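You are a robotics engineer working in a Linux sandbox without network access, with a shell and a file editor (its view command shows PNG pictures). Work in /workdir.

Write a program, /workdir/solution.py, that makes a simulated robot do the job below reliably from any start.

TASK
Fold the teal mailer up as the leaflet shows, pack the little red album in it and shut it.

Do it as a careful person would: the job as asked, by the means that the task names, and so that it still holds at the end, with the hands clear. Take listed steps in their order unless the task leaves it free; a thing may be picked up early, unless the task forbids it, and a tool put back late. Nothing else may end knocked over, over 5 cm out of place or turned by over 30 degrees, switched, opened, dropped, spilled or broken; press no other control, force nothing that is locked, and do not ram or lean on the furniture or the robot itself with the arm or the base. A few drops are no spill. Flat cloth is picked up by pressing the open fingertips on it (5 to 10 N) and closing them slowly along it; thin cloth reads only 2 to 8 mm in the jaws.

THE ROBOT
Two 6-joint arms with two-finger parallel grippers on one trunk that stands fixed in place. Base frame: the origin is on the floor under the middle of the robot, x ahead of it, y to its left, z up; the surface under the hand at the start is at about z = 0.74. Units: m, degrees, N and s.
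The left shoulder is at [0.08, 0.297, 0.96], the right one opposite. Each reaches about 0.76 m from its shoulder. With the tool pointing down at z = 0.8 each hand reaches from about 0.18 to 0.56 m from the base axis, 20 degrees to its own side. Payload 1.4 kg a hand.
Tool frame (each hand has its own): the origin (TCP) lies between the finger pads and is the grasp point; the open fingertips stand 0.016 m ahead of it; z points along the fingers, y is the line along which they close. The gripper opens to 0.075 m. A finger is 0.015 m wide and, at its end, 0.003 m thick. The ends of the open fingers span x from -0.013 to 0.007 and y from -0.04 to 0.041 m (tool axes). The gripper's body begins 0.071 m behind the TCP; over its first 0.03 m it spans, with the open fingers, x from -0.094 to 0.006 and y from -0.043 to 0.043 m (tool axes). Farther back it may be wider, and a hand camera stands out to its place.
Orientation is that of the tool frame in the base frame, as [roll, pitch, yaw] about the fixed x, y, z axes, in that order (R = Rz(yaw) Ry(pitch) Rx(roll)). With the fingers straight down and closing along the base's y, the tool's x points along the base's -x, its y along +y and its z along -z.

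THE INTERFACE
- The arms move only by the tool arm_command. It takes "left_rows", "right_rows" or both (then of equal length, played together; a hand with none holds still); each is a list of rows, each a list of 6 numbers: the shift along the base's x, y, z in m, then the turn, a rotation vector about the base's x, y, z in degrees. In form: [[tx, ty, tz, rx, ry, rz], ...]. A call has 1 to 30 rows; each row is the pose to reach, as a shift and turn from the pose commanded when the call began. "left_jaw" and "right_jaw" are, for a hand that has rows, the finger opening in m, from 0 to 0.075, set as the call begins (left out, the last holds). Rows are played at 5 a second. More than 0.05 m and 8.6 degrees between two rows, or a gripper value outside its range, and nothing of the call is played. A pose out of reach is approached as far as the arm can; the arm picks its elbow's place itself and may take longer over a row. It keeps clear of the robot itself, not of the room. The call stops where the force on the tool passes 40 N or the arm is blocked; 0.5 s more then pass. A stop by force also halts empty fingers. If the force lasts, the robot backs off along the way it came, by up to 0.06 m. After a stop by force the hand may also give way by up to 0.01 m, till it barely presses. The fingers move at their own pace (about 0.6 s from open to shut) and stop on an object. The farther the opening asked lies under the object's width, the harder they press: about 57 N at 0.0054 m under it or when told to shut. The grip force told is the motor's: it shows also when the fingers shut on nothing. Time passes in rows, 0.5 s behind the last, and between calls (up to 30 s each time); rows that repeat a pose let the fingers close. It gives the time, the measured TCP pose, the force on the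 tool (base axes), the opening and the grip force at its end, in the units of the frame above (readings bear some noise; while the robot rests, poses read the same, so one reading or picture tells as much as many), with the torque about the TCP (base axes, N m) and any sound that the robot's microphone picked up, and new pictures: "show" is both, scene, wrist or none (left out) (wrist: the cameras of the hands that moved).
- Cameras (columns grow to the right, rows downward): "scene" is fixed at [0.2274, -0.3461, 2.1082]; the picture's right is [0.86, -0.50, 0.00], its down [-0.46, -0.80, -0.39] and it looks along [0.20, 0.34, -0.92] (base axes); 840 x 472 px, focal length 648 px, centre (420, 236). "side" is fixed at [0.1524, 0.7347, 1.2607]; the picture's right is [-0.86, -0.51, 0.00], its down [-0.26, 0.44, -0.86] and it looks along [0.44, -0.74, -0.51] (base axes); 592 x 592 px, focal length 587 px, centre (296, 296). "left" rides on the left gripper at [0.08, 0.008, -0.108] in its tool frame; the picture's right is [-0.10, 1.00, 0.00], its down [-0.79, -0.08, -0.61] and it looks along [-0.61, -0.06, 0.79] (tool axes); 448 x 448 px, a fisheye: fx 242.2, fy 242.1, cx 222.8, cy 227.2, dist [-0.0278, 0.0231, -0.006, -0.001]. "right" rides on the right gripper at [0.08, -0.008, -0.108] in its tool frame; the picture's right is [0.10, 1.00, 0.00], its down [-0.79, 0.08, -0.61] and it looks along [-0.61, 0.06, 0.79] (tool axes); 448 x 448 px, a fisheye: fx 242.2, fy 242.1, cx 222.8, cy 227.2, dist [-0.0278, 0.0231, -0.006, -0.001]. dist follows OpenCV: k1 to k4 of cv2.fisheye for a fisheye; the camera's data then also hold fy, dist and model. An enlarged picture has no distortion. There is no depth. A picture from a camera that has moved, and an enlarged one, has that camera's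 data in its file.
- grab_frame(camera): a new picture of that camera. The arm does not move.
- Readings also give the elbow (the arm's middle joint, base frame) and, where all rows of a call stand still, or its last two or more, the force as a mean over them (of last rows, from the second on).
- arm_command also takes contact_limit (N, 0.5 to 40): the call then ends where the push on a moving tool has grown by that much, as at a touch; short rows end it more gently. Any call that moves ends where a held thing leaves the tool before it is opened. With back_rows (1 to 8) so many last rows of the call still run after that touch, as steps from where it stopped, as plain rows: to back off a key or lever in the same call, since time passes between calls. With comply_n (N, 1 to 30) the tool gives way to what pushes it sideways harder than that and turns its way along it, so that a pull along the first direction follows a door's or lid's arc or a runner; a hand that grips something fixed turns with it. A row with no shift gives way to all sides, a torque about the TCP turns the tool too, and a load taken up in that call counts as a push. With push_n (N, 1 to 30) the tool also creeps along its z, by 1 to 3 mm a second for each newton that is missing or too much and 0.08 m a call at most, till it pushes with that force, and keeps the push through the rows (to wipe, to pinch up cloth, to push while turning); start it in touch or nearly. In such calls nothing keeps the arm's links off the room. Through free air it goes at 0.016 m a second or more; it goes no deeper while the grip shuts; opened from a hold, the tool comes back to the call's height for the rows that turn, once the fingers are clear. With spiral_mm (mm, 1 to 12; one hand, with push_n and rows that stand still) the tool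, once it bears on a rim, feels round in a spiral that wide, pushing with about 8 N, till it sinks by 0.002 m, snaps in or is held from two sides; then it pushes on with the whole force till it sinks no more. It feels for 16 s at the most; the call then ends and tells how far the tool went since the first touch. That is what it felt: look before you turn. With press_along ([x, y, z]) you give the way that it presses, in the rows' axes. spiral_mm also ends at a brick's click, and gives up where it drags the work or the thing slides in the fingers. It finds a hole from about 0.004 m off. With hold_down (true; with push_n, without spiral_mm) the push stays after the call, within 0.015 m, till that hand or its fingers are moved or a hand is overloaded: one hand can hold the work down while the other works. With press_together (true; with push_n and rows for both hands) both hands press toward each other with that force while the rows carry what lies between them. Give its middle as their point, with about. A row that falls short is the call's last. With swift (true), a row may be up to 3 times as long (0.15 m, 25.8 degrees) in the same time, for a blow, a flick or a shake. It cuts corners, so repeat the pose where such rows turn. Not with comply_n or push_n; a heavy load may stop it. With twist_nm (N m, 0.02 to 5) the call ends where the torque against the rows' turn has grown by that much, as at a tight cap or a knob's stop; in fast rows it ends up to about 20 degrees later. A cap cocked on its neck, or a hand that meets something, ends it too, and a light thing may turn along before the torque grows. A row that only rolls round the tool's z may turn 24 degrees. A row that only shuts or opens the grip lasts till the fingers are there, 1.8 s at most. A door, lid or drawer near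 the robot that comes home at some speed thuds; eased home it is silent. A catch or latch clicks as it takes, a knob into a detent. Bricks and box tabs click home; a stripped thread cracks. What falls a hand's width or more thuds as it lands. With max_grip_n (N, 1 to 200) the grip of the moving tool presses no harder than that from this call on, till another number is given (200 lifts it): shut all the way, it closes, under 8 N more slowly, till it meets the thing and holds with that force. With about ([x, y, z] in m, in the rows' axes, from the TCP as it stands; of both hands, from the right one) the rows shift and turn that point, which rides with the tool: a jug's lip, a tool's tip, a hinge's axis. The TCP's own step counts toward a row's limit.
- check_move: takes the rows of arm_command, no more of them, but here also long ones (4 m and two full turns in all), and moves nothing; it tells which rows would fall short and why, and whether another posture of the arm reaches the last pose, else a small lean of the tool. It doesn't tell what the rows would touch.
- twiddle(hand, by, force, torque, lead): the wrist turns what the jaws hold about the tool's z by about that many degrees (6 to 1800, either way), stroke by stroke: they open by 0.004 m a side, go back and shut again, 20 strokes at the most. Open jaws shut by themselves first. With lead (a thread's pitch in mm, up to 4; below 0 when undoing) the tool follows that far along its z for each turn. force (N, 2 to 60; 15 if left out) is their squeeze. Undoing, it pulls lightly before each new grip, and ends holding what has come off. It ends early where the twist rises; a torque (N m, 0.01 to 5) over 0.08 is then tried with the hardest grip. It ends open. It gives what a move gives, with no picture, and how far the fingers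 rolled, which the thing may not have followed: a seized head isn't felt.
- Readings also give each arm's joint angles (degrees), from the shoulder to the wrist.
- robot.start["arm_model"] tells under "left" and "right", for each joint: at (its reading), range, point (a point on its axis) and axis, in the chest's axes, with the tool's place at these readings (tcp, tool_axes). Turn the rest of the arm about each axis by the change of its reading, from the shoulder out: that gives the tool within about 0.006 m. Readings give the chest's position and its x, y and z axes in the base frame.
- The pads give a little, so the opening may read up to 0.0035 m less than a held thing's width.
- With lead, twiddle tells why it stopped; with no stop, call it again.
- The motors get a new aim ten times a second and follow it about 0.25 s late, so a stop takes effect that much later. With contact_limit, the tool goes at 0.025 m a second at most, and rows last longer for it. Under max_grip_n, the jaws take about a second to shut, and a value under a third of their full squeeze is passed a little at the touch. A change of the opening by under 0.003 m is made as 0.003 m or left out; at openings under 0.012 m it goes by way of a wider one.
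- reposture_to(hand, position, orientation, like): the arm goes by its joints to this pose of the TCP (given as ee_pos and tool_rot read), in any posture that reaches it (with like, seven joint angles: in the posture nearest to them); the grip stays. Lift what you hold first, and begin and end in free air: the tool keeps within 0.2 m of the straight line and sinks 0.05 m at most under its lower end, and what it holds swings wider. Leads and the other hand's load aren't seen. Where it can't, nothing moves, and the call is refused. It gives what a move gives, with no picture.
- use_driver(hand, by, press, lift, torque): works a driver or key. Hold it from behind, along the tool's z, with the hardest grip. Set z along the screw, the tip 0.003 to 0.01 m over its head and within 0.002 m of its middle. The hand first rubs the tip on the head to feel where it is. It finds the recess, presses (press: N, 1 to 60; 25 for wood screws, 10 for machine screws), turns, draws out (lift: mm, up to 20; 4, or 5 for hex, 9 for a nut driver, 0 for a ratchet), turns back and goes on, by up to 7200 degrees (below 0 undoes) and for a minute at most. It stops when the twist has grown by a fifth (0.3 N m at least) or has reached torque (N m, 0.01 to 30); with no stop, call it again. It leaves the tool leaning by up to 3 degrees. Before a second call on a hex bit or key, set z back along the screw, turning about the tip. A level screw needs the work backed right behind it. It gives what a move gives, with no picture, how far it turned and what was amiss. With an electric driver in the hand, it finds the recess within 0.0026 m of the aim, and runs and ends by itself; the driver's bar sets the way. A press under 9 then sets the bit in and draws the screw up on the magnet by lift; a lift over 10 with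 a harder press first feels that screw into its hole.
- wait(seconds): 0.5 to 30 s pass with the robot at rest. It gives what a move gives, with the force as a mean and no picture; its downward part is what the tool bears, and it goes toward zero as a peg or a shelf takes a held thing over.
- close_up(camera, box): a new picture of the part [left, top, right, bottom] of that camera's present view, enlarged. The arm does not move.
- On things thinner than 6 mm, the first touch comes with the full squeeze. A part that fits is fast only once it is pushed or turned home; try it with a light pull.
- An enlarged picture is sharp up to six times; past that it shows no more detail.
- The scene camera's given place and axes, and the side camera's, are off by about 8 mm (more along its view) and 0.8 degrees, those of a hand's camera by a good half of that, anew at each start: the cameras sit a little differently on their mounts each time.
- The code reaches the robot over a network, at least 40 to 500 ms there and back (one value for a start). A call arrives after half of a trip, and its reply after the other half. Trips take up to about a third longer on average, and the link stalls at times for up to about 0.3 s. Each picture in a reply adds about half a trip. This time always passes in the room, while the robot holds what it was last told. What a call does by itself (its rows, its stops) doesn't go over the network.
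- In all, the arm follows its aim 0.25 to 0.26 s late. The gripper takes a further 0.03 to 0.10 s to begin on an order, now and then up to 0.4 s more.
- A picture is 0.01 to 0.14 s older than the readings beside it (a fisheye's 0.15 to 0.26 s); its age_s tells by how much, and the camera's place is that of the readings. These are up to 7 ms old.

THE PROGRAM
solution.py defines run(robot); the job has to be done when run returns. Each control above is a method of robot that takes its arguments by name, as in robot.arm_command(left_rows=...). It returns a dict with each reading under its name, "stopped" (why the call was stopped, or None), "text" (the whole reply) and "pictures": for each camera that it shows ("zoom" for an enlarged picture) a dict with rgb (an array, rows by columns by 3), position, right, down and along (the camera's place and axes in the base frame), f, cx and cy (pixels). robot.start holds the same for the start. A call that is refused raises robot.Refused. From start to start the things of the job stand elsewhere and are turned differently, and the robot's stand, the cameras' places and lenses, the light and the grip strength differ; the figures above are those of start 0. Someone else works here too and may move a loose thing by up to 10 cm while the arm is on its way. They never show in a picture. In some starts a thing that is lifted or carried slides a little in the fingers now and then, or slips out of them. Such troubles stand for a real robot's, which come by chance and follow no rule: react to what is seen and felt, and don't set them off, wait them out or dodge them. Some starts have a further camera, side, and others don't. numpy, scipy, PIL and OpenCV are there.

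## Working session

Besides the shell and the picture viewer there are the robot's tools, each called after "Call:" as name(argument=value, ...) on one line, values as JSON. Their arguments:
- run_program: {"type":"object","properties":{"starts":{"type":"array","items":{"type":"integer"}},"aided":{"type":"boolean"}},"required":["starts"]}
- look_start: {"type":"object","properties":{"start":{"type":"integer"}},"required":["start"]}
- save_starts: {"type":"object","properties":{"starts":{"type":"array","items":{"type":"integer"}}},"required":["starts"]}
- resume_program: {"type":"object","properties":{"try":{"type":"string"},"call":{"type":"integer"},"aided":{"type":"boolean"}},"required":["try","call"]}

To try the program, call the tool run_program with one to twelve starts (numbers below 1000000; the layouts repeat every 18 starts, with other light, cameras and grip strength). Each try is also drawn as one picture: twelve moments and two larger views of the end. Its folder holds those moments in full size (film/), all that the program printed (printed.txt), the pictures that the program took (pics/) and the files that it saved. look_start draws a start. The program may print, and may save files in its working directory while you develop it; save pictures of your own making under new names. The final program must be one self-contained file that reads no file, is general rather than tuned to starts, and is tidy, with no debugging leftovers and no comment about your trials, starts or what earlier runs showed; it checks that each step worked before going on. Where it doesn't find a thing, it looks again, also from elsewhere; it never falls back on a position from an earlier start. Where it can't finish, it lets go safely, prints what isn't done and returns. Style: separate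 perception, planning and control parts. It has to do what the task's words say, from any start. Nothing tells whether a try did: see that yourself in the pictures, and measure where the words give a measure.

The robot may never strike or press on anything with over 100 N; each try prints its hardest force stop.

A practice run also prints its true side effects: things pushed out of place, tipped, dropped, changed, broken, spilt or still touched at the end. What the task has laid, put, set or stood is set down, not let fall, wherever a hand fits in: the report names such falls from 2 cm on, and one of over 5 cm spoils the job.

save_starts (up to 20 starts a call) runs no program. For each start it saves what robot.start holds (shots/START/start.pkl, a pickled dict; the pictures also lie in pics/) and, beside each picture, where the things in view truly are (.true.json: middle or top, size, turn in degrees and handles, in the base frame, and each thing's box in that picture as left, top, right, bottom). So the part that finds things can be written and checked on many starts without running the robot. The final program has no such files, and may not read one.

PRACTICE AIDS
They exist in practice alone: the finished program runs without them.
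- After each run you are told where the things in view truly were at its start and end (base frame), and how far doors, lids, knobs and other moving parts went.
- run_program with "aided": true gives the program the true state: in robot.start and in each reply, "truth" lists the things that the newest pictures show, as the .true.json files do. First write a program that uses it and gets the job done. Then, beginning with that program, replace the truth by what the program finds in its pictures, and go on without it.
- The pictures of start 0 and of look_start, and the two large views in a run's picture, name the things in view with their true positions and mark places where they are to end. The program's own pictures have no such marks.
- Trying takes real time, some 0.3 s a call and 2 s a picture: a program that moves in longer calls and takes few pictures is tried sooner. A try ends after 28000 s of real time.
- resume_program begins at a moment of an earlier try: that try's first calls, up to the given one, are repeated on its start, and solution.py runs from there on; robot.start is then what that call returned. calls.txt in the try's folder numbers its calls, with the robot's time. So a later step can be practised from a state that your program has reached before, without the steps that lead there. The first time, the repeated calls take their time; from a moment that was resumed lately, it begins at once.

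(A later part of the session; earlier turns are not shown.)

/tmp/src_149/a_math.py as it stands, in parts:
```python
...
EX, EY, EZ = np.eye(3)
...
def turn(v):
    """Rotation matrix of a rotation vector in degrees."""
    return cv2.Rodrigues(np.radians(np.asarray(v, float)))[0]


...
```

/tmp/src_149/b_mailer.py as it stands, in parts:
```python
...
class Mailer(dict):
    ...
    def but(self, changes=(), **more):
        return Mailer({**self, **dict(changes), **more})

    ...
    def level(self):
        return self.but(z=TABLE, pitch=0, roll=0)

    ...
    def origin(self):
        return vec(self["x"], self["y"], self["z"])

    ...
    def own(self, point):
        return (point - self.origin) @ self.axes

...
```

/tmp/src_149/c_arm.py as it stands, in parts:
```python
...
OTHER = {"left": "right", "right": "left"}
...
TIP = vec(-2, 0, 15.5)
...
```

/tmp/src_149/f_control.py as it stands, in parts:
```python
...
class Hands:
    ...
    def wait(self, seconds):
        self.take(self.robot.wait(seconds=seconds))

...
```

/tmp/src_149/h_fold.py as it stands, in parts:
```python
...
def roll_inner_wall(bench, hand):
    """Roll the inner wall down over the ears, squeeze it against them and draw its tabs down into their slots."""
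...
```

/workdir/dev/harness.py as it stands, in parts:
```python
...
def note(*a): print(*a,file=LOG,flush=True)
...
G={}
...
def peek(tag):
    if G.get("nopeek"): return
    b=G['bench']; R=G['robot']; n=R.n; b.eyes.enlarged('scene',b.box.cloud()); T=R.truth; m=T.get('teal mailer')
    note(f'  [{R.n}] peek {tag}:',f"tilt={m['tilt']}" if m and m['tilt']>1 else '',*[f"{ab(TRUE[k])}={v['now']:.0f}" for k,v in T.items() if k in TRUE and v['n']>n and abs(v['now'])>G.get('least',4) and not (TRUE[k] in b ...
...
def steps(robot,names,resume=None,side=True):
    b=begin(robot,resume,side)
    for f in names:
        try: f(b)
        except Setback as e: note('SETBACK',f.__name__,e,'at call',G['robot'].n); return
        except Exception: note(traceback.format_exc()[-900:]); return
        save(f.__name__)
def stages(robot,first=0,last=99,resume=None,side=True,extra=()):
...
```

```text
truly, at the start (base frame, m): teal mailer middle [0.43, 0.047, 0.741], turned -79.0 degrees; little red album middle [0.632, -0.148, 0.751], turned -163.0 degrees; teal mailer inside top [0.434, 0.048, 0.743], turned -79.0 degrees; teal mailer left front ear middle [0.326, 0.145, 0.741], turned to -0.0 degrees (shut 90.0, open 0.0); teal mailer front wall middle [0.347, 0.031, 0.741], turned to 0.0 degrees (shut 90.0, open 0.0); teal mailer left outer wall middle [0.408, 0.165, 0.741], turned to -0.0 degrees (shut 90.0, open 0.0); teal mailer left wall top middle [0.402, 0.194, 0.741], turned to 0.0 degrees (shut 90.0, open 0.0); teal mailer left inner wall middle [0.397, 0.223, 0.741], turned to 0.0 degrees (shut 90.0, open 0.0); teal mailer left back ear middle [0.491, 0.177, 0.741], turned to 0.0 degrees (shut 90.0, open 0.0); teal mailer back wall middle [0.515, 0.063, 0.741], turned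 to -0.0 degrees (shut 90.0, open 0.0); teal mailer right front ear middle [0.369, -0.083, 0.741], turned to -0.0 degrees (shut 90.0, open 0.0); teal mailer right outer wall middle [0.453, -0.071, 0.741], turned to -0.0 degrees (shut 90.0, open 0.0); teal mailer right wall top middle [0.458, -0.1, 0.741], turned to 0.0 degrees (shut 90.0, open 0.0); teal mailer left lid wing middle [0.579, 0.178, 0.741], turned to 0.0 degrees (shut 90.0, open 0.0); teal mailer right back ear middle [0.535, -0.051, 0.741], turned to 0.0 degrees (shut 90.0, open 0.0); teal mailer lid middle [0.597, 0.079, 0.741], turned to -0.0 degrees (shut 90.0, open 0.0)
truly, at the end (base frame, m): teal mailer middle [0.407, 0.02, 0.741], turned -50.0 degrees; teal mailer inside top [0.411, 0.022, 0.743], turned -50.0 degrees; teal mailer left wall top middle [0.35, 0.089, 0.794], turned to 92.1 degrees (shut 90.0, open 0.0); teal mailer left back ear middle [0.375, 0.11, 0.766], turned to 89.5 degrees (shut 90.0, open 0.0); teal mailer left outer wall middle [0.347, 0.091, 0.768], turned to 89.5 degrees (shut 90.0, open 0.0); teal mailer left inner wall middle [0.352, 0.086, 0.768], turned to 87.1 degrees (shut 90.0, open 0.0); teal mailer left lid wing middle [0.355, 0.083, 0.773], turned to 88.8 degrees (shut 90.0, open 0.0); teal mailer left front ear middle [0.324, 0.067, 0.767], turned to 89.5 degrees (shut 90.0, open 0.0); teal mailer right front ear middle [0.44, -0.071, 0.767], turned to 89.5 degrees (shut 90.0, open 0.0); teal mailer front wall middle [0.362, -0.018, 0.768], turned to 89.6 degrees (shut 90.0, open 0.0); teal mailer tuck flap middle [0.364, -0.016, 0.767], turned to 88.0 degrees (shut 90.0, open 0.0); teal mailer right wall top middle [0.465, -0.049, 0.794], turned to 92.9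 degrees (shut 90.0, open 0.0); teal mailer back wall middle [0.452, 0.057, 0.768], turned to 90.9 degrees (shut 90.0, open 0.0); teal mailer lid middle [0.408, 0.02, 0.792], turned to 91.4 degrees (shut 90.0, open 0.0); teal mailer right outer wall middle [0.468, -0.052, 0.768], turned to 89.5 degrees (shut 90.0, open 0.0); teal mailer right lid wing middle [0.46, -0.043, 0.773], turned to 88.8 degrees (shut 90.0, open 0.0)
truly, parts that move: teal mailer left front ear turns from 90 (shut) to 0 (open) degrees: -0 at the start, -12.8 to 145.8 on the way, 89.5 at the end; teal mailer front wall turns from 90 (shut) to 0 (open) degrees: 0 at the start, 0 to 140.7 on the way, 89.6 at the end; teal mailer left outer wall turns from 90 (shut) to 0 (open) degrees: -0 at the start, -0.1 to 90.5 on the way, 89.5 at the end; teal mailer left wall top turns from 90 (shut) to 0 (open) degrees: 0 at the start, 0 to 94.6 on the way, 92.1 at the end; teal mailer left inner wall turns from 90 (shut) to 0 (open) degrees: 0 at the start, -2 to 112 on the way, 87.1 at the end; teal mailer left back ear turns from 90 (shut) to 0 (open) degrees: 0 at the start, -10.5 to 150.9 on the way, 89.5 at the end; teal mailer back wall turns from 90 (shut) to 0 (open) degrees: -0 at the start, -0 to 92.3 on the way, 90.9 at the end; teal mailer right front ear turns from 90 (shut) to 0 (open) degrees: -0 at the start, -12.8 to 139.3 on the way, 89.5 at the end

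start 411: the program ran to its end; ended at 1140 s after 621 calls; force stops 0; side effects: none; picture: runs/149_start411/film.png
truly, at the start (base frame, m): teal mailer middle [0.268, 0.124, 0.741], turned -29.0 degrees; little red album middle [0.551, -0.06, 0.751], turned 160.0 degrees; teal mailer inside top [0.27, 0.128, 0.743], turned -29.0 degrees; teal mailer back wall middle [0.309, 0.2, 0.741], turned to -0.0 degrees (shut 90.0, open 0.0); teal mailer lid middle [0.349, 0.273, 0.741], turned to -0.0 degrees (shut 90.0, open 0.0); teal mailer left lid wing middle [0.261, 0.323, 0.741], turned to 0.0 degrees (shut 90.0, open 0.0); teal mailer left back ear middle [0.207, 0.254, 0.741], turned to 0.0 degrees (shut 90.0, open 0.0); teal mailer right lid wing middle [0.439, 0.226, 0.741], turned to 0.0 degrees (shut 90.0, open 0.0); teal mailer tuck flap middle [0.388, 0.343, 0.741], turned to -0.0 degrees (shut 90.0, open 0.0); teal mailer right back ear middle [0.41, 0.143, 0.741], turned to 0.0 degrees (shut 90.0, open 0.0); teal mailer left outer wall middle [0.163, 0.182, 0.741], turned to -0.0 degrees (shut 90.0, open 0.0); teal mailer right outer wall middle [0.373, 0.067, 0.741], turned to -0.0 degrees (shut 90.0, open 0.0); teal mailer left wall top middle [0.137, 0.196, 0.741], turned to 0.0 degrees (shut 90.0, open 0.0); teal mailer right wall top middle [0.4, 0.053, 0.741], turned to 0.0 degrees (shut 90.0, open 0.0); teal mailer front wall middle [0.227, 0.05, 0.741], turned to 0.0 degrees (shut 90.0, open 0.0); teal mailer left inner wall middle [0.111, 0.21, 0.741], turned to 0.0 degrees (shut 90.0, open 0.0)
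truly, at the end (base frame, m): teal mailer middle [0.425, 0.014, 0.741], turned -50.0 degrees; little red album middle [0.431, 0.007, 0.754], turned -140.0 degrees; teal mailer inside top [0.428, 0.017, 0.743], turned -50.0 degrees; teal mailer left wall top middle [0.367, 0.083, 0.795], turned to 87.2 degrees (shut 90.0, open 0.0); teal mailer left back ear middle [0.393, 0.104, 0.766], turned to 89.5 degrees (shut 90.0, open 0.0); teal mailer left outer wall middle [0.365, 0.086, 0.768], turned to 89.5 degrees (shut 90.0, open 0.0); teal mailer left inner wall middle [0.37, 0.08, 0.769], turned to 92.0 degrees (shut 90.0, open 0.0); teal mailer left lid wing middle [0.372, 0.077, 0.773], turned to 88.8 degrees (shut 90.0, open 0.0); mailer leaflet middle [0.61, 0.527, 0.873], turned -46.0 degrees; teal mailer right front ear middle [0.458, -0.076, 0.767], turned to 89.5 degrees (shut 90.0, open 0.0); teal mailer front wall middle [0.38, -0.024, 0.768], turned to 89.6 degrees (shut 90.0, open 0.0); teal mailer tuck flap middle [0.382, -0.022, 0.767], turned to 88.0 degrees (shut 90.0, open 0.0); teal mailer right wall top middle [0.483, -0.055, 0.794], turned to 92.4 degrees (shut 90.0, open 0.0); teal mailer back wall middle [0.47, 0.052, 0.768], turned to 90.9 degrees (shut 90.0, open 0.0); teal mailer lid middle [0.426, 0.015, 0.792], turned to 91.4 degrees (shut 90.0, open 0.0); teal mailer right outer wall middle [0.485, -0.057, 0.768], turned to 89.5 degrees (shut 90.0, open 0.0)
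truly, parts that move: teal mailer back wall turns from 90 (shut) to 0 (open) degrees: -0 at the start, -0 to 92.3 on the way, 90.9 at the end; teal mailer lid turns from 90 (shut) to 0 (open) degrees: -0 at the start, -1.4 to 91.5 on the way, 91.4 at the end; teal mailer left lid wing turns from 90 (shut) to 0 (open) degrees: 0 at the start, -2.6 to 95.7 on the way, 88.8 at the end; teal mailer left back ear turns from 90 (shut) to 0 (open) degrees: 0 at the start, -9.5 to 151.4 on the way, 89.5 at the end; teal mailer right lid wing turns from 90 (shut) to 0 (open) degrees: 0 at the start, 0 to 95.6 on the way, 88.8 at the end; teal mailer tuck flap turns from 90 (shut) to 0 (open) degrees: -0 at the start, -17.6 to 125.2 on the way, 88 at the end; teal mailer right back ear turns from 90 (shut) to 0 (open) degrees: 0 at the start, -1 to 139.7 on the way, 89.5 at the end; teal mailer left outer wall turns from 90 (shut) to 0 (open) degrees: -0 at the start, -0 to 90.5 on the way, 89.5 at the end

start 412: the program ran to its end; ended at 1009 s after 633 calls; force stops 0; side effects: none; picture: runs/149_start412/film.png
truly, at the start (base frame, m): teal mailer middle [0.414, 0.163, 0.741], turned -96.0 degrees; little red album middle [0.651, -0.02, 0.751], turned 111.0 degrees; teal mailer inside top [0.418, 0.163, 0.743], turned -96.0 degrees; teal mailer left front ear middle [0.343, 0.288, 0.741], turned to -0.0 degrees (shut 90.0, open 0.0); teal mailer front wall middle [0.329, 0.173, 0.741], turned to 0.0 degrees (shut 90.0, open 0.0); teal mailer left outer wall middle [0.427, 0.283, 0.741], turned to -0.0 degrees (shut 90.0, open 0.0); teal mailer left wall top middle [0.431, 0.312, 0.741], turned to 0.0 degrees (shut 90.0, open 0.0);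 teal mailer left inner wall middle [0.434, 0.342, 0.741], turned to 0.0 degrees (shut 90.0, open 0.0); teal mailer right front ear middle [0.317, 0.058, 0.741], turned to -0.0 degrees (shut 90.0, open 0.0); teal mailer left back ear middle [0.511, 0.269, 0.741], turned to 0.0 degrees (shut 90.0, open 0.0); teal mailer back wall middle [0.499, 0.154, 0.741], turned to -0.0 degrees (shut 90.0, open 0.0); teal mailer right outer wall middle [0.401, 0.044, 0.741], turned to -0.0 degrees (shut 90.0, open 0.0); teal mailer right wall top middle [0.397, 0.015, 0.741], turned to 0.0 degrees (shut 90.0, open 0.0); teal mailer right back ear middle [0.485, 0.039, 0.741], turned to 0.0 degrees (shut 90.0, open 0.0); teal mailer right inner wall middle [0.394, -0.015, 0.741], turned to 0.0 degrees (shut 90.0, open 0.0); teal mailer left lid wing middle [0.595, 0.245, 0.741], turned to 0.0 degrees (shut 90.0, open 0.0)
truly, at the end (base frame, m): teal mailer middle [0.42, 0.018, 0.741], turned -48.0 degrees; little red album middle [0.424, 0.016, 0.754], turned -138.0 degrees; teal mailer inside top [0.423, 0.02, 0.743], turned -48.0 degrees; teal mailer left wall top middle [0.359, 0.084, 0.795], turned to 88.0 degrees (shut 90.0, open 0.0); teal mailer left back ear middle [0.384, 0.106, 0.766], turned to 89.5 degrees (shut 90.0, open 0.0); teal mailer left outer wall middle [0.357, 0.087, 0.768], turned to 89.5 degrees (shut 90.0, open 0.0); teal mailer left inner wall middle [0.362, 0.081, 0.769], turned to 91.2 degrees (shut 90.0, open 0.0); teal mailer left lid wing middle [0.365, 0.079, 0.773], turned to 88.8 degrees (shut 90.0, open 0.0); teal mailer left front ear middle [0.335, 0.062, 0.767], turned to 89.5 degrees (shut 90.0, open 0.0); teal mailer right front ear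 middle [0.456, -0.071, 0.767], turned to 89.5 degrees (shut 90.0, open 0.0); teal mailer back wall middle [0.463, 0.057, 0.768], turned to 90.9 degrees (shut 90.0, open 0.0); teal mailer lid middle [0.421, 0.018, 0.792], turned to 91.4 degrees (shut 90.0, open 0.0); teal mailer front wall middle [0.376, -0.022, 0.768], turned to 89.6 degrees (shut 90.0, open 0.0); teal mailer tuck flap middle [0.379, -0.02, 0.767], turned to 88.1 degrees (shut 90.0, open 0.0); teal mailer right wall top middle [0.481, -0.049, 0.794], turned to 93.0 degrees (shut 90.0, open 0.0); teal mailer right outer wall middle [0.483, -0.052, 0.768], turned to 89.5 degrees (shut 90.0, open 0.0)
truly, parts that move: teal mailer left front ear turns from 90 (shut) to 0 (open) degrees: -0 at the start, -13.6 to 146.9 on the way, 89.5 at the end; teal mailer front wall turns from 90 (shut) to 0 (open) degrees: 0 at the start, 0 to 141.1 on the way, 89.6 at the end; teal mailer left outer wall turns from 90 (shut) to 0 (open) degrees: -0 at the start, -0 to 90.5 on the way, 89.5 at the end; teal mailer left wall top turns from 90 (shut) to 0 (open) degrees: 0 at the start, -0.3 to 94.4 on the way, 88 at the end; teal mailer left inner wall turns from 90 (shut) to 0 (open) degrees: 0 at the start, -2 to 111.3 on the way, 91.2 at the end; teal mailer right front ear turns from 90 (shut) to 0 (open) degrees: -0 at the start, -13.6 to 137 on the way, 89.5 at the end; teal mailer left back ear turns from 90 (shut) to 0 (open) degrees: 0 at the start, -10.6 to 151.6 on the way, 89.5 at the end; teal mailer back wall turns from 90 (shut) to 0 (open) degrees: -0 at the start, -0 to 92.3 on the way, 90.9 at the end

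start 413: the program ran to its end; ended at 931 s after 607 calls; force stops 0; side effects: none; picture: runs/149_start413/film.png
truly, at the start (base frame, m): teal mailer middle [0.338, 0.124, 0.741], turned -61.0 degrees; little red album middle [0.368, -0.133, 0.751], turned 30.0 degrees; teal mailer inside top [0.342, 0.126, 0.743], turned -61.0 degrees; teal mailer left outer wall middle [0.281, 0.23, 0.741], turned to -0.0 degrees (shut 90.0, open 0.0); teal mailer left back ear middle [0.357, 0.266, 0.741], turned to 0.0 degrees (shut 90.0, open 0.0); teal mailer left wall top middle [0.266, 0.256, 0.741], turned to 0.0 degrees (shut 90.0, open 0.0); teal mailer back wall middle [0.414, 0.165, 0.741], turned to -0.0 degrees (shut 90.0, open 0.0); teal mailer left inner wall middle [0.252, 0.281, 0.741], turned to 0.0 degrees (shut 90.0, open 0.0); teal mailer left front ear middle [0.209, 0.185, 0.741], turned to -0.0 degrees (shut 90.0, open 0.0); teal mailer left lid wing middle [0.44, 0.295, 0.741], turned to 0.0 degrees (shut 90.0, open 0.0); teal mailer front wall middle [0.264, 0.083, 0.741], turned to 0.0 degrees (shut 90.0, open 0.0); teal mailer lid middle [0.487, 0.206, 0.741], turned to -0.0 degrees (shut 90.0, open 0.0); teal mailer right back ear middle [0.468, 0.063, 0.741], turned to 0.0 degrees (shut 90.0, open 0.0); teal mailer right outer wall middle [0.396, 0.019, 0.741], turned to -0.0 degrees (shut 90.0, open 0.0); teal mailer right lid wing middle [0.537, 0.117, 0.741], turned to 0.0 degrees (shut 90.0, open 0.0); teal mailer right front ear middle [0.32, -0.018, 0.741], turned to -0.0 degrees (shut 90.0, open 0.0)
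truly, at the end (base frame, m): teal mailer middle [0.417, 0.021, 0.741], turned -48.0 degrees; little red album middle [0.421, 0.011, 0.754], turned 44.0 degrees; teal mailer inside top [0.42, 0.023, 0.743], turned -48.0 degrees; teal mailer left wall top middle [0.356, 0.087, 0.794], turned to 92.0 degrees (shut 90.0, open 0.0); teal mailer left back ear middle [0.381, 0.109, 0.766], turned to 89.5 degrees (shut 90.0, open 0.0); teal mailer left outer wall middle [0.354, 0.09, 0.768], turned to 89.5 degrees (shut 90.0, open 0.0); teal mailer left inner wall middle [0.359, 0.085, 0.768], turned to 87.2 degrees (shut 90.0, open 0.0); teal mailer left lid wing middle [0.362, 0.082, 0.773], turned to 88.8 degrees (shut 90.0, open 0.0); teal mailer left front ear middle [0.332, 0.065, 0.767], turned to 89.5 degrees (shut 90.0, open 0.0); teal mailer right front ear middle [0.453, -0.068, 0.767], turned to 89.5 degrees (shut 90.0, open 0.0); teal mailer back wall middle [0.46, 0.06, 0.768], turned to 91.0 degrees (shut 90.0, open 0.0); teal mailer front wall middle [0.373, -0.019, 0.768], turned to 89.5 degrees (shut 90.0, open 0.0); teal mailer lid middle [0.418, 0.021, 0.792], turned to 91.3 degrees (shut 90.0, open 0.0); teal mailer tuck flap middle [0.375, -0.017, 0.767], turned to 88.2 degrees (shut 90.0, open 0.0); teal mailer right wall top middle [0.478, -0.046, 0.794], turned to 92.1 degrees (shut 90.0, open 0.0); teal mailer right outer wall middle [0.48, -0.049, 0.768], turned to 89.5 degrees (shut 90.0, open 0.0)
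truly, parts that move: teal mailer left outer wall turns from 90 (shut) to 0 (open) degrees: -0 at the start, -0 to 90.5 on the way, 89.5 at the end; teal mailer left back ear turns from 90 (shut) to 0 (open) degrees: 0 at the start, -10.8 to 153.9 on the way, 89.5 at the end; teal mailer left wall top turns from 90 (shut) to 0 (open) degrees: 0 at the start, 0 to 96.3 on the way, 92 at the end; teal mailer back wall turns from 90 (shut) to 0 (open) degrees: -0 at the start, -0 to 92.3 on the way, 91 at the end; teal mailer left inner wall turns from 90 (shut) to 0 (open) degrees: 0 at the start, -1.6 to 111.6 on the way, 87.2 at the end; teal mailer left front ear turns from 90 (shut) to 0 (open) degrees: -0 at the start, -10.6 to 143.8 on the way, 89.5 at the end; teal mailer left lid wing turns from 90 (shut) to 0 (open) degrees: 0 at the start, -3.7 to 95.2 on the way, 88.8 at the end; teal mailer front wall turns from 90 (shut) to 0 (open) degrees: 0 at the start, 0 to 139.7 on the way, 89.5 at the end
```

View /workdir/runs/149_start410/film.png

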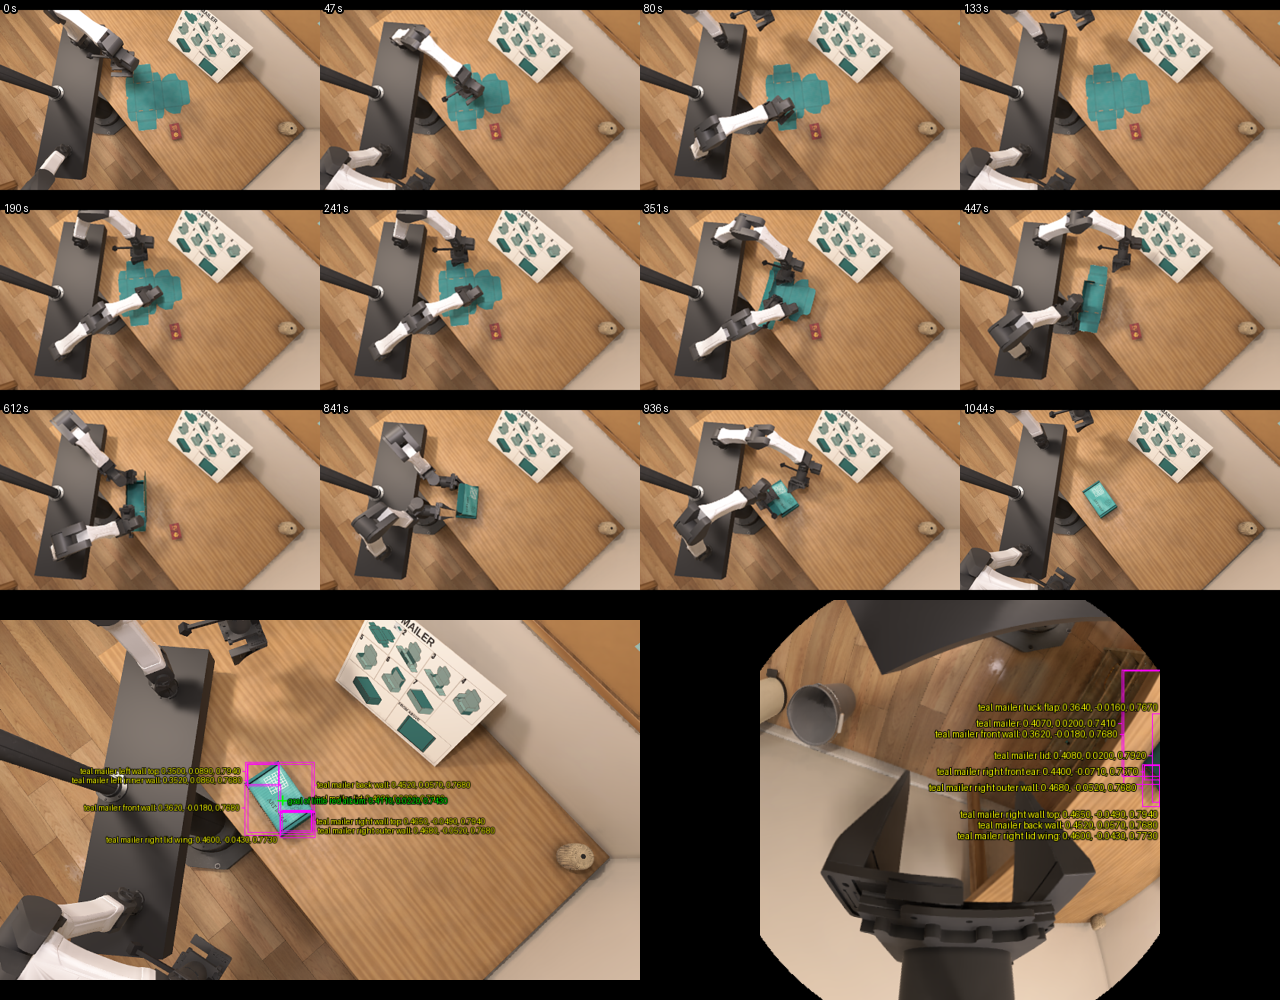

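```bash
cd /workdir; cp solution.py /tmp/solution_149.py; ls runs/149_start404 runs/149_start404/pics | head -20; ls runs/149_start404/pics | wc -l; cat > solution.py <<'EOF'
import sys; sys.path.insert(0,'/workdir/dev')
from harness import *
import j_run
j_run.ATTEMPTS=2
def run(robot): stages(robot,0,6)
EOF
```

```text
runs/149_start404:
calls.txt
film
film.png
pics
printed.txt
solution.py

runs/149_start404/pics:
000_left.json
000_left.png
000_right.json
000_right.png
000_scene.json
000_scene.png
000_side.json
000_side.png
004_zoom.json
004_zoom.png
005_zoom.json
364
```

Call:
run_program(starts=[404], aided=true)

```text
start 404: the program ran to its end; ended at 532 s after 303 calls; force stops 0; side effects: swap box front is still touched; picture: runs/150_start404/film.png
truly, at the start (base frame, m): teal mailer middle [0.469, 0.113, 0.741], turned -73.0 degrees; little red album middle [0.653, -0.064, 0.751], turned -2.0 degrees; teal mailer inside top [0.473, 0.114, 0.743], turned -73.0 degrees; teal mailer left front ear middle [0.355, 0.2, 0.741], turned to -0.0 degrees (shut 90.0, open 0.0); teal mailer front wall middle [0.388, 0.088, 0.741], turned to 0.0 degrees (shut 90.0, open 0.0); teal mailer left outer wall middle [0.434, 0.228, 0.741], turned to -0.0 degrees (shut 90.0, open 0.0); teal mailer left wall top middle [0.426, 0.257, 0.741], turned to 0.0 degrees (shut 90.0, open 0.0); teal mailer left inner wall middle [0.417, 0.285, 0.741], turned to 0.0 degrees (shut 90.0, open 0.0); teal mailer left back ear middle [0.516, 0.248, 0.741], turned to 0.0 degrees (shut 90.0, open 0.0); teal mailer back wall middle [0.551, 0.138, 0.741], turned to -0.0 degrees (shut 90.0, open 0.0); teal mailer right front ear middle [0.422, -0.022, 0.741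], turned to -0.0 degrees (shut 90.0, open 0.0); teal mailer right outer wall middle [0.504, -0.002, 0.741], turned to -0.0 degrees (shut 90.0, open 0.0); teal mailer right wall top middle [0.512, -0.03, 0.741], turned to 0.0 degrees (shut 90.0, open 0.0); teal mailer left lid wing middle [0.604, 0.26, 0.741], turned to 0.0 degrees (shut 90.0, open 0.0); teal mailer right back ear middle [0.583, 0.027, 0.741], turned to 0.0 degrees (shut 90.0, open 0.0); teal mailer lid middle [0.631, 0.162, 0.741], turned to -0.0 degrees (shut 90.0, open 0.0)
truly, at the end (base frame, m): teal mailer middle [0.38, 0.033, 0.742], turned -94.0 degrees; little red album middle [0.599, -0.178, 0.751], turned -3.0 degrees; teal mailer inside top [0.384, 0.033, 0.743], turned -94.0 degrees; teal mailer left wall top middle [0.386, 0.123, 0.794], turned to 92.8 degrees (shut 90.0, open 0.0); teal mailer front wall middle [0.322, 0.037, 0.768], turned to 91.5 degrees (shut 90.0, open 0.0); teal mailer right front ear middle [0.313, -0.078, 0.767], turned to -0.7 degrees (shut 90.0, open 0.0); teal mailer left inner wall middle [0.386, 0.119, 0.768], turned to 86.4 degrees (shut 90.0, open 0.0); teal mailer left front ear middle [0.354, 0.125, 0.766], turned to 89.6 degrees (shut 90.0, open 0.0); teal mailer left outer wall middle [0.387, 0.126, 0.768], turned to 90.0 degrees (shut 90.0, open 0.0); teal mailer left lid wing middle [0.448, 0.13, 0.853], turned to 1.4 degrees (shut 90.0, open 0.0); teal mailer left back ear middle [0.42, 0.121, 0.768], turned to 89.6 degrees (shut 90.0, open 0.0); teal mailer right outer wall middle [0.371, -0.086, 0.742], turned to 0.8 degrees (shut 90.0, open 0.0); teal mailer right wall top middle [0.369, -0.116, 0.742], turned to 0.6 degrees (shut 90.0, open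 0.0); teal mailer lid middle [0.442, 0.029, 0.852], turned to 0.8 degrees (shut 90.0, open 0.0); teal mailer back wall middle [0.44, 0.029, 0.768], turned to 88.1 degrees (shut 90.0, open 0.0); teal mailer right back ear middle [0.432, -0.087, 0.767], turned to -0.9 degrees (shut 90.0, open 0.0)
truly, parts that move: teal mailer left front ear turns from 90 (shut) to 0 (open) degrees: -0 at the start, -10.9 to 141 on the way, 89.6 at the end; teal mailer front wall turns from 90 (shut) to 0 (open) degrees: 0 at the start, 0 to 139.8 on the way, 91.5 at the end; teal mailer left outer wall turns from 90 (shut) to 0 (open) degrees: -0 at the start, -0 to 90.5 on the way, 90 at the end; teal mailer left wall top turns from 90 (shut) to 0 (open) degrees: 0 at the start, 0 to 94.1 on the way, 92.8 at the end; teal mailer left inner wall turns from 90 (shut) to 0 (open) degrees: 0 at the start, -0.9 to 111.6 on the way, 86.4 at the end; teal mailer left back ear turns from 90 (shut) to 0 (open) degrees: 0 at the start, -10.9 to 156.5 on the way, 89.6 at the end; teal mailer back wall turns from 90 (shut) to 0 (open) degrees: -0 at the start, -0 to 92.3 on the way, 88.1 at the end; teal mailer right front ear turns from 90 (shut) to 0 (open) degrees: -0 at the start, -10.9 to 0.1 on the way, -0.7 at the end
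```

```bash
cd /workdir; awk '/=== fold_back_wall/{f=1} f' runs/150_start404/notes.txt | cut -c1-190
```

```text
=== fold_back_wall done at call 203
  [209] look [368  29] -92 z-0 p-0 r-0 n734 b5 | dxy=[ 0 -1] dyaw=0 tilt=0 f=82 lt=23 b=82
  [217] look [372  28] -93 z0 p-1 r-0 n684 b9 | dxy=[0 0] dyaw=0 tilt=0 lfe=84 f=82 lt=23 b=82
  [223] look [372  28] -93 z1 p-1 r-0 n675 b3 | dxy=[ 0 -1] dyaw=0 tilt=0 lfe=84 f=82 lt=23 b=82
  [231] look [372  30] -93 z-0 p-1 r-0 n778 b7 | dxy=[1 1] dyaw=0 tilt=0 lfe=84 f=82 lt=23 lbe=93 b=67
=== fold_left_ears done at call 231
  [235] peek nudged: tilt=4 lfe=84 f=86 lt=23 lbe=93 b=92
  [240] look [373  28] -93 z1 p-1 r-0 n794 b2 | dxy=[ 0 -2] dyaw=0 tilt=0 lfe=84 f=82 lt=23(-3) lbe=93 b=83
  [249] look [378  30] -93 z2 p1 r-0 n723 b13 | dxy=[1 0] dyaw=-0 tilt=1 lfe=84 f=90 lo=18 lt=37 li=6 lbe=93 b=81
  [254] look [379  30] -94 z1 p-0 r-0 n547 b8 | dxy=[1 1] dyaw=0 tilt=0 lfe=88 f=89 lo=69(+7) lt=38(+5) li=6 lbe=93 b=81
=== raise done at call 256
  [258] peek over:  lfe=90 f=89 lo=90 lt=73 li=13 lbe=95 b=82
  [260] peek mid:  lfe=90 f=89 lo=90 lt=80 li=36 lbe=95 b=83
  [261] down l [-74  -4  21] e=[2 8 5] F=[-2  0  3] w=42.3
  [262] peek down:  lfe=90 f=89 lo=90 lt=87 li=51 lbe=94 b=84
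  [263] squeeze l [-87  -5  21] e=[0 8 4] F=[-2  1  1] w=8.7
  [264] peek squeeze:  lfe=90 f=89 lo=90 lt=68 li=112 lbe=90 b=84
   ! 265 ['heard: click, click']
  [265] lever l [-91  -6  19] e=[-1  6  3] F=[-4  1 17] w=14.7
  [266] peek lever:  lfe=90 f=89 lo=90 lt=80 li=100 lbe=90 b=84
  [274] look [379  29] -94 z0 p-0 r0 n836 b3 | dxy=[1 0] dyaw=0 tilt=0 f=89 lt=79(+11) li=100(-10) b=88
  [279] look [381  30] -94 z0 p-0 r0 n832 b3 | dxy=[1 1] dyaw=0 tilt=0 f=92 lt=79(+11) li=100(-10) b=88
  [281] seat l [-87 -13  56] e=[ 0  0 -1] F=[-1 -1 14] w=0.0
  [282] peek seat:  f=92 lt=80 li=100 b=88
  [283] seat l [-87 -14  54] e=[ 1 -1 -3] F=[-1  1 21] w=0.0
  [284] peek seat:  f=92 b=88
  [288] seat l [-87 -17  55] e=[-2 -4 -2] F=[-1 -1 15] w=0.0
  [289] peek seat:  f=92 b=88
  [290] seat l [-87 -18  54] e=[-2 -5 -3] F=[ 0  0 21] w=0.0
  [291] peek seat:  f=92 lt=93 b=88
  [294] seat l [-89 -17  55] e=[ 0 -5 -2] F=[ 1 -1 16] w=0.0
  [295] peek seat:  f=92 lt=93 li=86 b=88
  [296] seat l [-90 -20  53] e=[ 0 -7 -4] F=[ 0  0 23] w=0.0
  [297] peek seat:  f=92 lt=93 li=86 b=88
  [303] look [382  30] -94 z-0 p-0 r0 n832 b3 | dxy=[1 0] dyaw=0 tilt=0 f=92 li=86(+4) b=88
=== fold_left_wall done at call 303
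```

```bash
cd /workdir; sed -n 225,290p runs/149_start404/calls.txt | cut -c1-110 | awk '{printf "%s | ", $0} NR%3==0{print ""}'; ls runs/149_start404/pics | grep png | awk -F_ '$1>=225 && $1<=300' | tr '\n' ' '; cat dev/mont.py
```

```text
225 441.9 s grab_frame | 226 445.9 s arm_command | 227 447.2 s arm_command | 
228 451.6 s arm_command | 229 454.8 s arm_command | 230 455.0 s close_up | 
231 455.4 s close_up | 232 455.6 s grab_frame | 233 455.9 s grab_frame | 
234 460.0 s arm_command | 235 461.5 s arm_command | 236 464.2 s arm_command | 
237 465.3 s arm_command | 238 466.8 s arm_command | 239 467.0 s close_up | 
240 467.3 s close_up | 241 467.6 s grab_frame | 242 467.9 s grab_frame | 
243 471.1 s arm_command | 244 471.3 s close_up | 245 471.6 s close_up | 
246 471.9 s grab_frame | 247 472.2 s grab_frame | 248 474.2 s arm_command | 
249 475.7 s arm_command | 250 478.2 s arm_command | 251 479.7 s arm_command | 
252 481.8 s arm_command | 253 484.3 s arm_command | 254 486.8 s arm_command | 
255 488.7 s arm_command | 256 490.8 s arm_command | 257 492.3 s arm_command | 
258 493.6 s arm_command | 259 495.8 s arm_command | 260 496.0 s close_up | 
261 496.3 s close_up | 262 496.6 s grab_frame | 263 496.9 s grab_frame | 
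264 499.1 s arm_command | 265 500.5 s arm_command | 266 504.1 s arm_command | 
267 505.7 s arm_command | 268 505.9 s close_up | 269 506.2 s close_up | 
270 506.6 s grab_frame | 271 506.9 s grab_frame | 272 512.0 s arm_command | 
273 513.3 s arm_command | 274 514.6 s arm_command | 275 515.9 s arm_command | 
276 516.1 s close_up | 277 516.4 s close_up | 278 516.7 s grab_frame | 
279 517.0 s grab_frame | 280 519.1 s arm_command | 281 521.0 s arm_command | 
282 523.5 s arm_command | 283 524.9 s arm_command | 284 527.1 s arm_command | 
285 529.7 s arm_command | 286 532.8 s arm_command | 287 534.7 s arm_command | 
288 536.8 s arm_command | 289 538.3 s arm_command | 290 539.6 s arm_command | 
227_zoom.png 228_zoom.png 229_left.png 230_right.png 235_zoom.png 236_zoom.png 237_left.png 238_right.png 244_zoom.png 245_zoom.png 246_left.png 247_right.png 250_zoom.png 251_zoom.png 252_left.png 253_right.png 258_zoom.png 259_zoom.png 260_left.png 262_right.png 267_zoom.png 268_zoom.png 269_left.png 270_right.png 277_zoom.png 278_zoom.png 279_left.png 280_right.png 282_zoom.png 283_zoom.png 284_left.png 285_right.png 299_zoom.png 300_zoom.png #!/usr/bin/env python3
"""mont.py RUN pattern cols size [slice]"""
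import sys,glob,cv2,numpy as np,os
run=sorted(glob.glob(f'/workdir/runs/{sys.argv[1]}*'))[-1] if sys.argv[1]!='last' else sorted(glob.glob('/workdir/runs/*'))[-1]
fs=sorted(glob.glob(f'{run}/{sys.argv[2]}')); cols=int(sys.argv[3]); S=int(sys.argv[4])
if len(sys.argv)>5:
    a=sys.argv[5]
    fs=[fs[int(i)] for i in a.split(',')] if ':' not in a else eval(f'fs[{a}]')
ims=[]
for f in fs:
    im=cv2.imread(f);H,W=im.shape[:2]
    if W>H: im=im[:,(W-H)//2:(W+H)//2]
    im=cv2.resize(im,(S,S),interpolation=cv2.INTER_AREA)
    for c,t in (((0,0,0),3),((255,255,255),1)): cv2.putText(im,os.path.basename(f)[:-4],(3,14),0,0.45,c,t)
    ims.append(im)
while len(ims)%cols: ims.append(np.zeros((S,S,3),np.uint8))
if os.path.exists('/tmp/a.png'): os.remove('/tmp/a.png')
cv2.imwrite('/tmp/a.png',np.vstack([np.hstack(ims[i:i+cols]) for i in range(0,len(ims),cols)])); print(run,len(fs))
```

```bash
cd /workdir; python - <<'EOF'
import cv2,numpy as np
names="244_zoom 245_zoom 246_left 247_right 250_zoom 251_zoom 252_left 253_right 258_zoom 259_zoom 260_left 262_right 267_zoom 268_zoom 269_left 270_right".split()
ims=[]
for n in names:
    im=cv2.imread(f'runs/149_start404/pics/{n}.png');H,W=im.shape[:2]
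    if W>H: im=im[:,(W-H)//2:(W+H)//2]
    im=cv2.resize(im,(340,340),interpolation=cv2.INTER_AREA); cv2.putText(im,n,(3,14),0,0.5,(255,255,255),1); ims.append(im)
cv2.imwrite('/tmp/a.jpg',np.vstack([np.hstack(ims[i:i+4]) for i in range(0,16,4)]))
EOF
```

```text
(no output)
```

View /tmp/a.jpg

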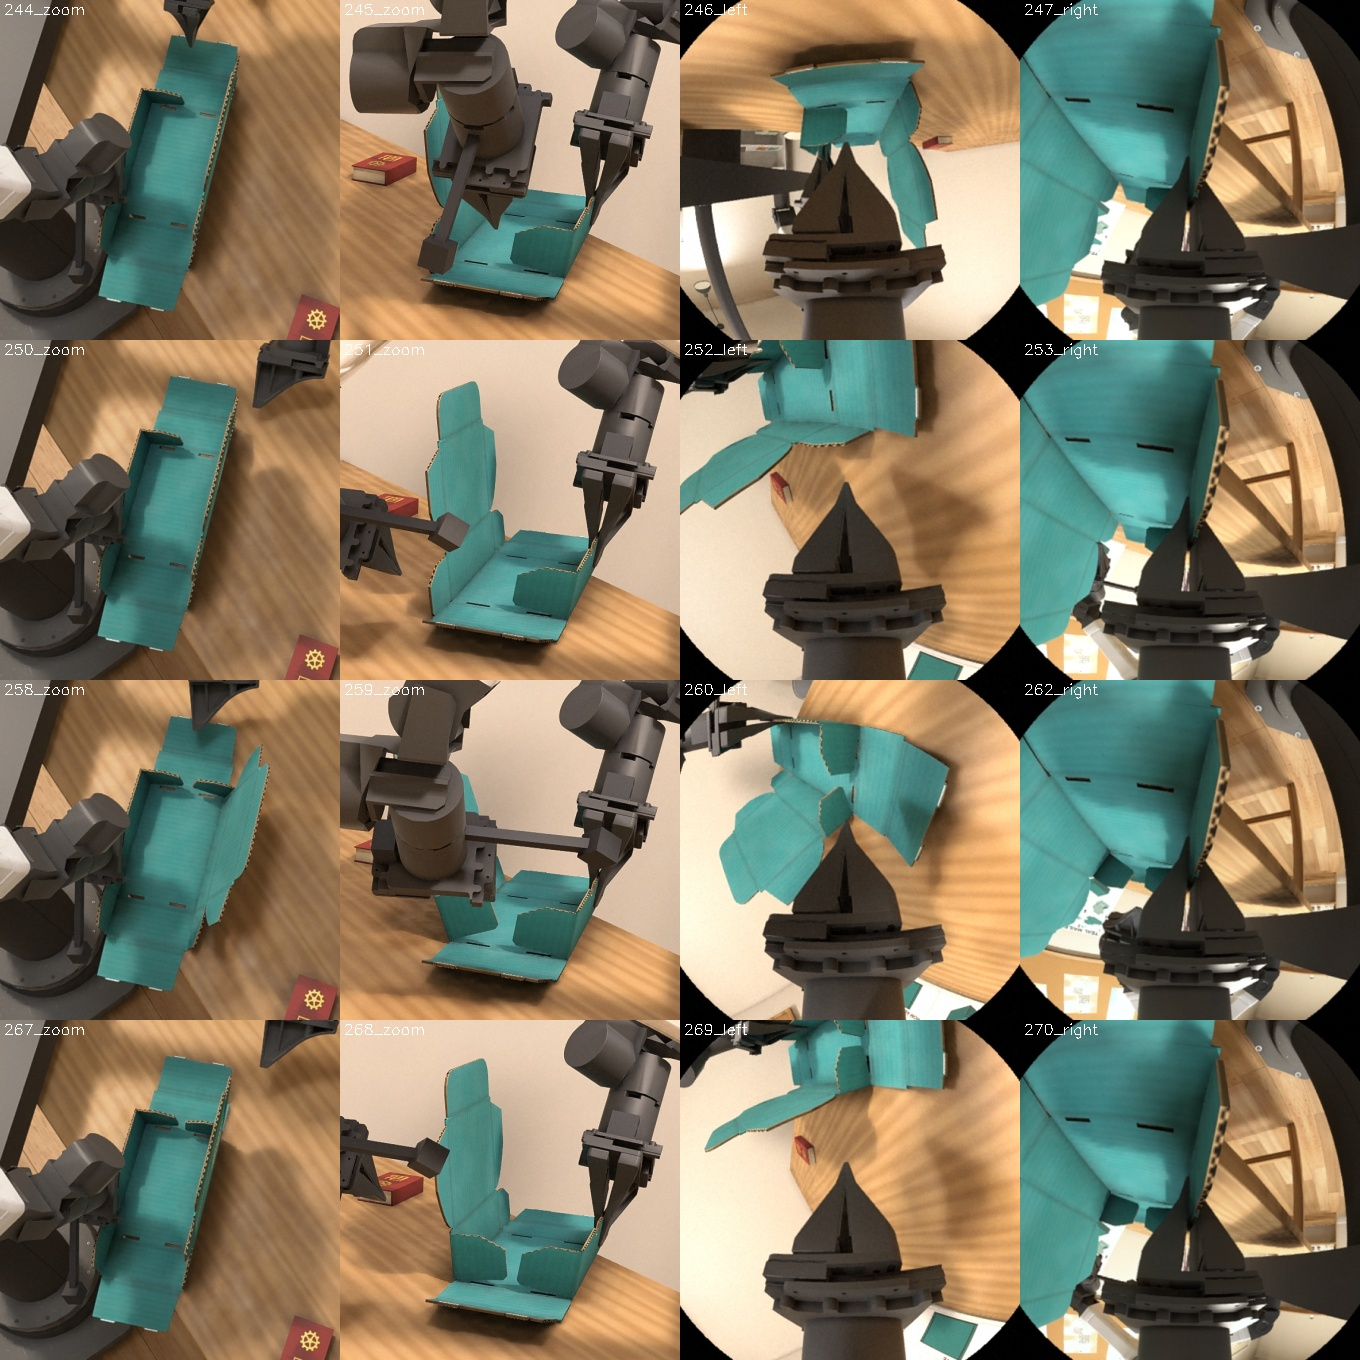

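```bash
cd /workdir; ls runs/149_start404/pics | grep png | awk -F_ '$1>=299 && $1<=345' | tr '\n' ' '; python - <<'EOF'
import cv2,numpy as np,glob
fs=[f for f in sorted(glob.glob('runs/149_start404/pics/*.png')) if 282<=int(f.split('/')[-1][:3])][:12]
ims=[]
for f in fs:
    im=cv2.imread(f);H,W=im.shape[:2]
    if W>H: im=im[:,(W-H)//2:(W+H)//2]
    im=cv2.resize(im,(360,360),interpolation=cv2.INTER_AREA); cv2.putText(im,f.split('/')[-1],(3,14),0,0.5,(255,255,255),1); ims.append(im)
cv2.imwrite('/tmp/a.jpg',np.vstack([np.hstack(ims[i:i+4]) for i in range(0,12,4)]))
EOF
```

```text
299_zoom.png 300_zoom.png 301_left.png 302_right.png 307_zoom.png 308_zoom.png 309_left.png 310_right.png 315_zoom.png 316_zoom.png 317_left.png 319_right.png 332_zoom.png 333_zoom.png 334_left.png 335_right.png 341_zoom.png 342_zoom.png 343_left.png 344_right.png 
```

View /tmp/a.jpg

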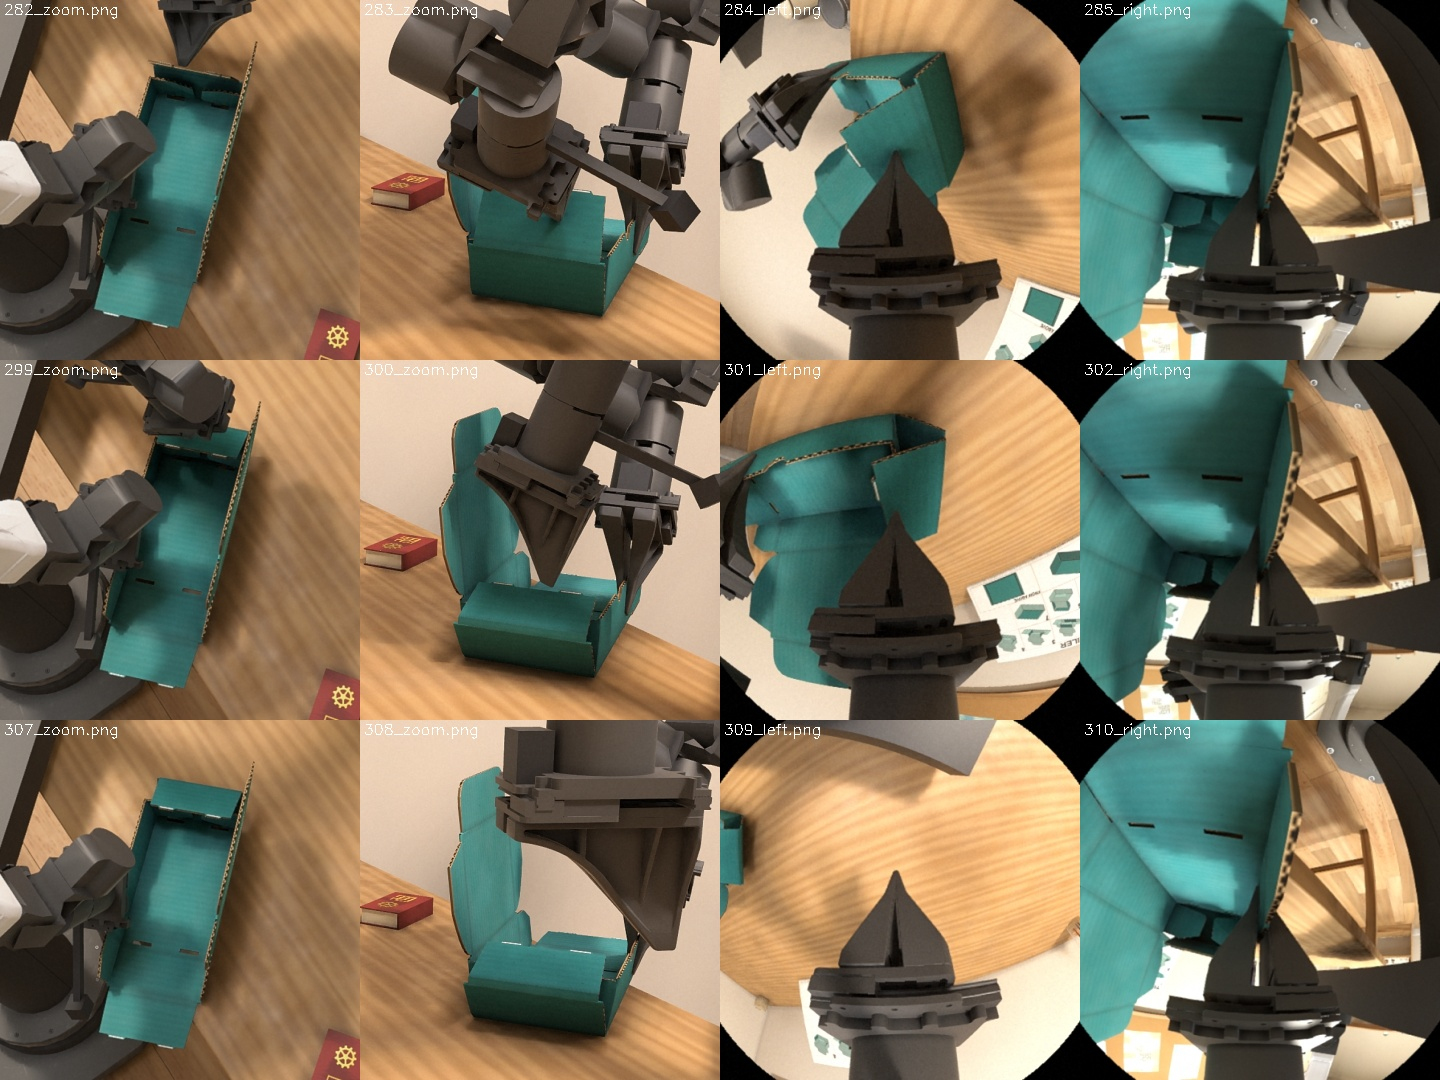

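```bash
cd /workdir; cat >> dev/harness.py <<'EOF'
def true_box():
    b=G['bench']; m=G['robot'].truth['teal mailer']; off=G.get('off',np.zeros(3)); p=turn(EZ*off[2])@(np.array([*m['centre'][:2],0])*1000-G['c0'])+G['c0']+[*off[:2],0]
    return b.box.level().but(x=p[0],y=p[1],yaw=m['yaw']+off[2])
def true_say(tag,hand,tip=TIP):
    b=G['bench']; peek(tag); box=true_box(); p=b.hands[hand].pose; r=G['robot'].last; q=b.hands[OTHER[hand]].pose
    note(f"      true-frame tip {box.own(p.p+p.R@tip).round(1)} z={(p.R[:,2]@box.axes).round(2)} F={(np.array(r[hand+'_contact_force'])@box.axes).round()} w={b.hands[hand].opening:.1f} other {box.own(q.p).round()} box {box.origin[:2].round()} {box['yaw']:.1f}")
EOF
cat > solution.py <<'EOF'
import sys; sys.path.insert(0,'/workdir/dev')
from harness import *
import harness,h_fold
h_fold.say=true_say; h_fold.peek=lambda t: t in('over','mid') and true_say(t,'left')
def first(b):
    b.hands.wait(0.5); true_say('start','left')
def run(robot): steps(robot,[first,lambda b: roll_inner_wall(b,'left')],resume=('150_start404',256))
EOF
```

```text
(no output)
```

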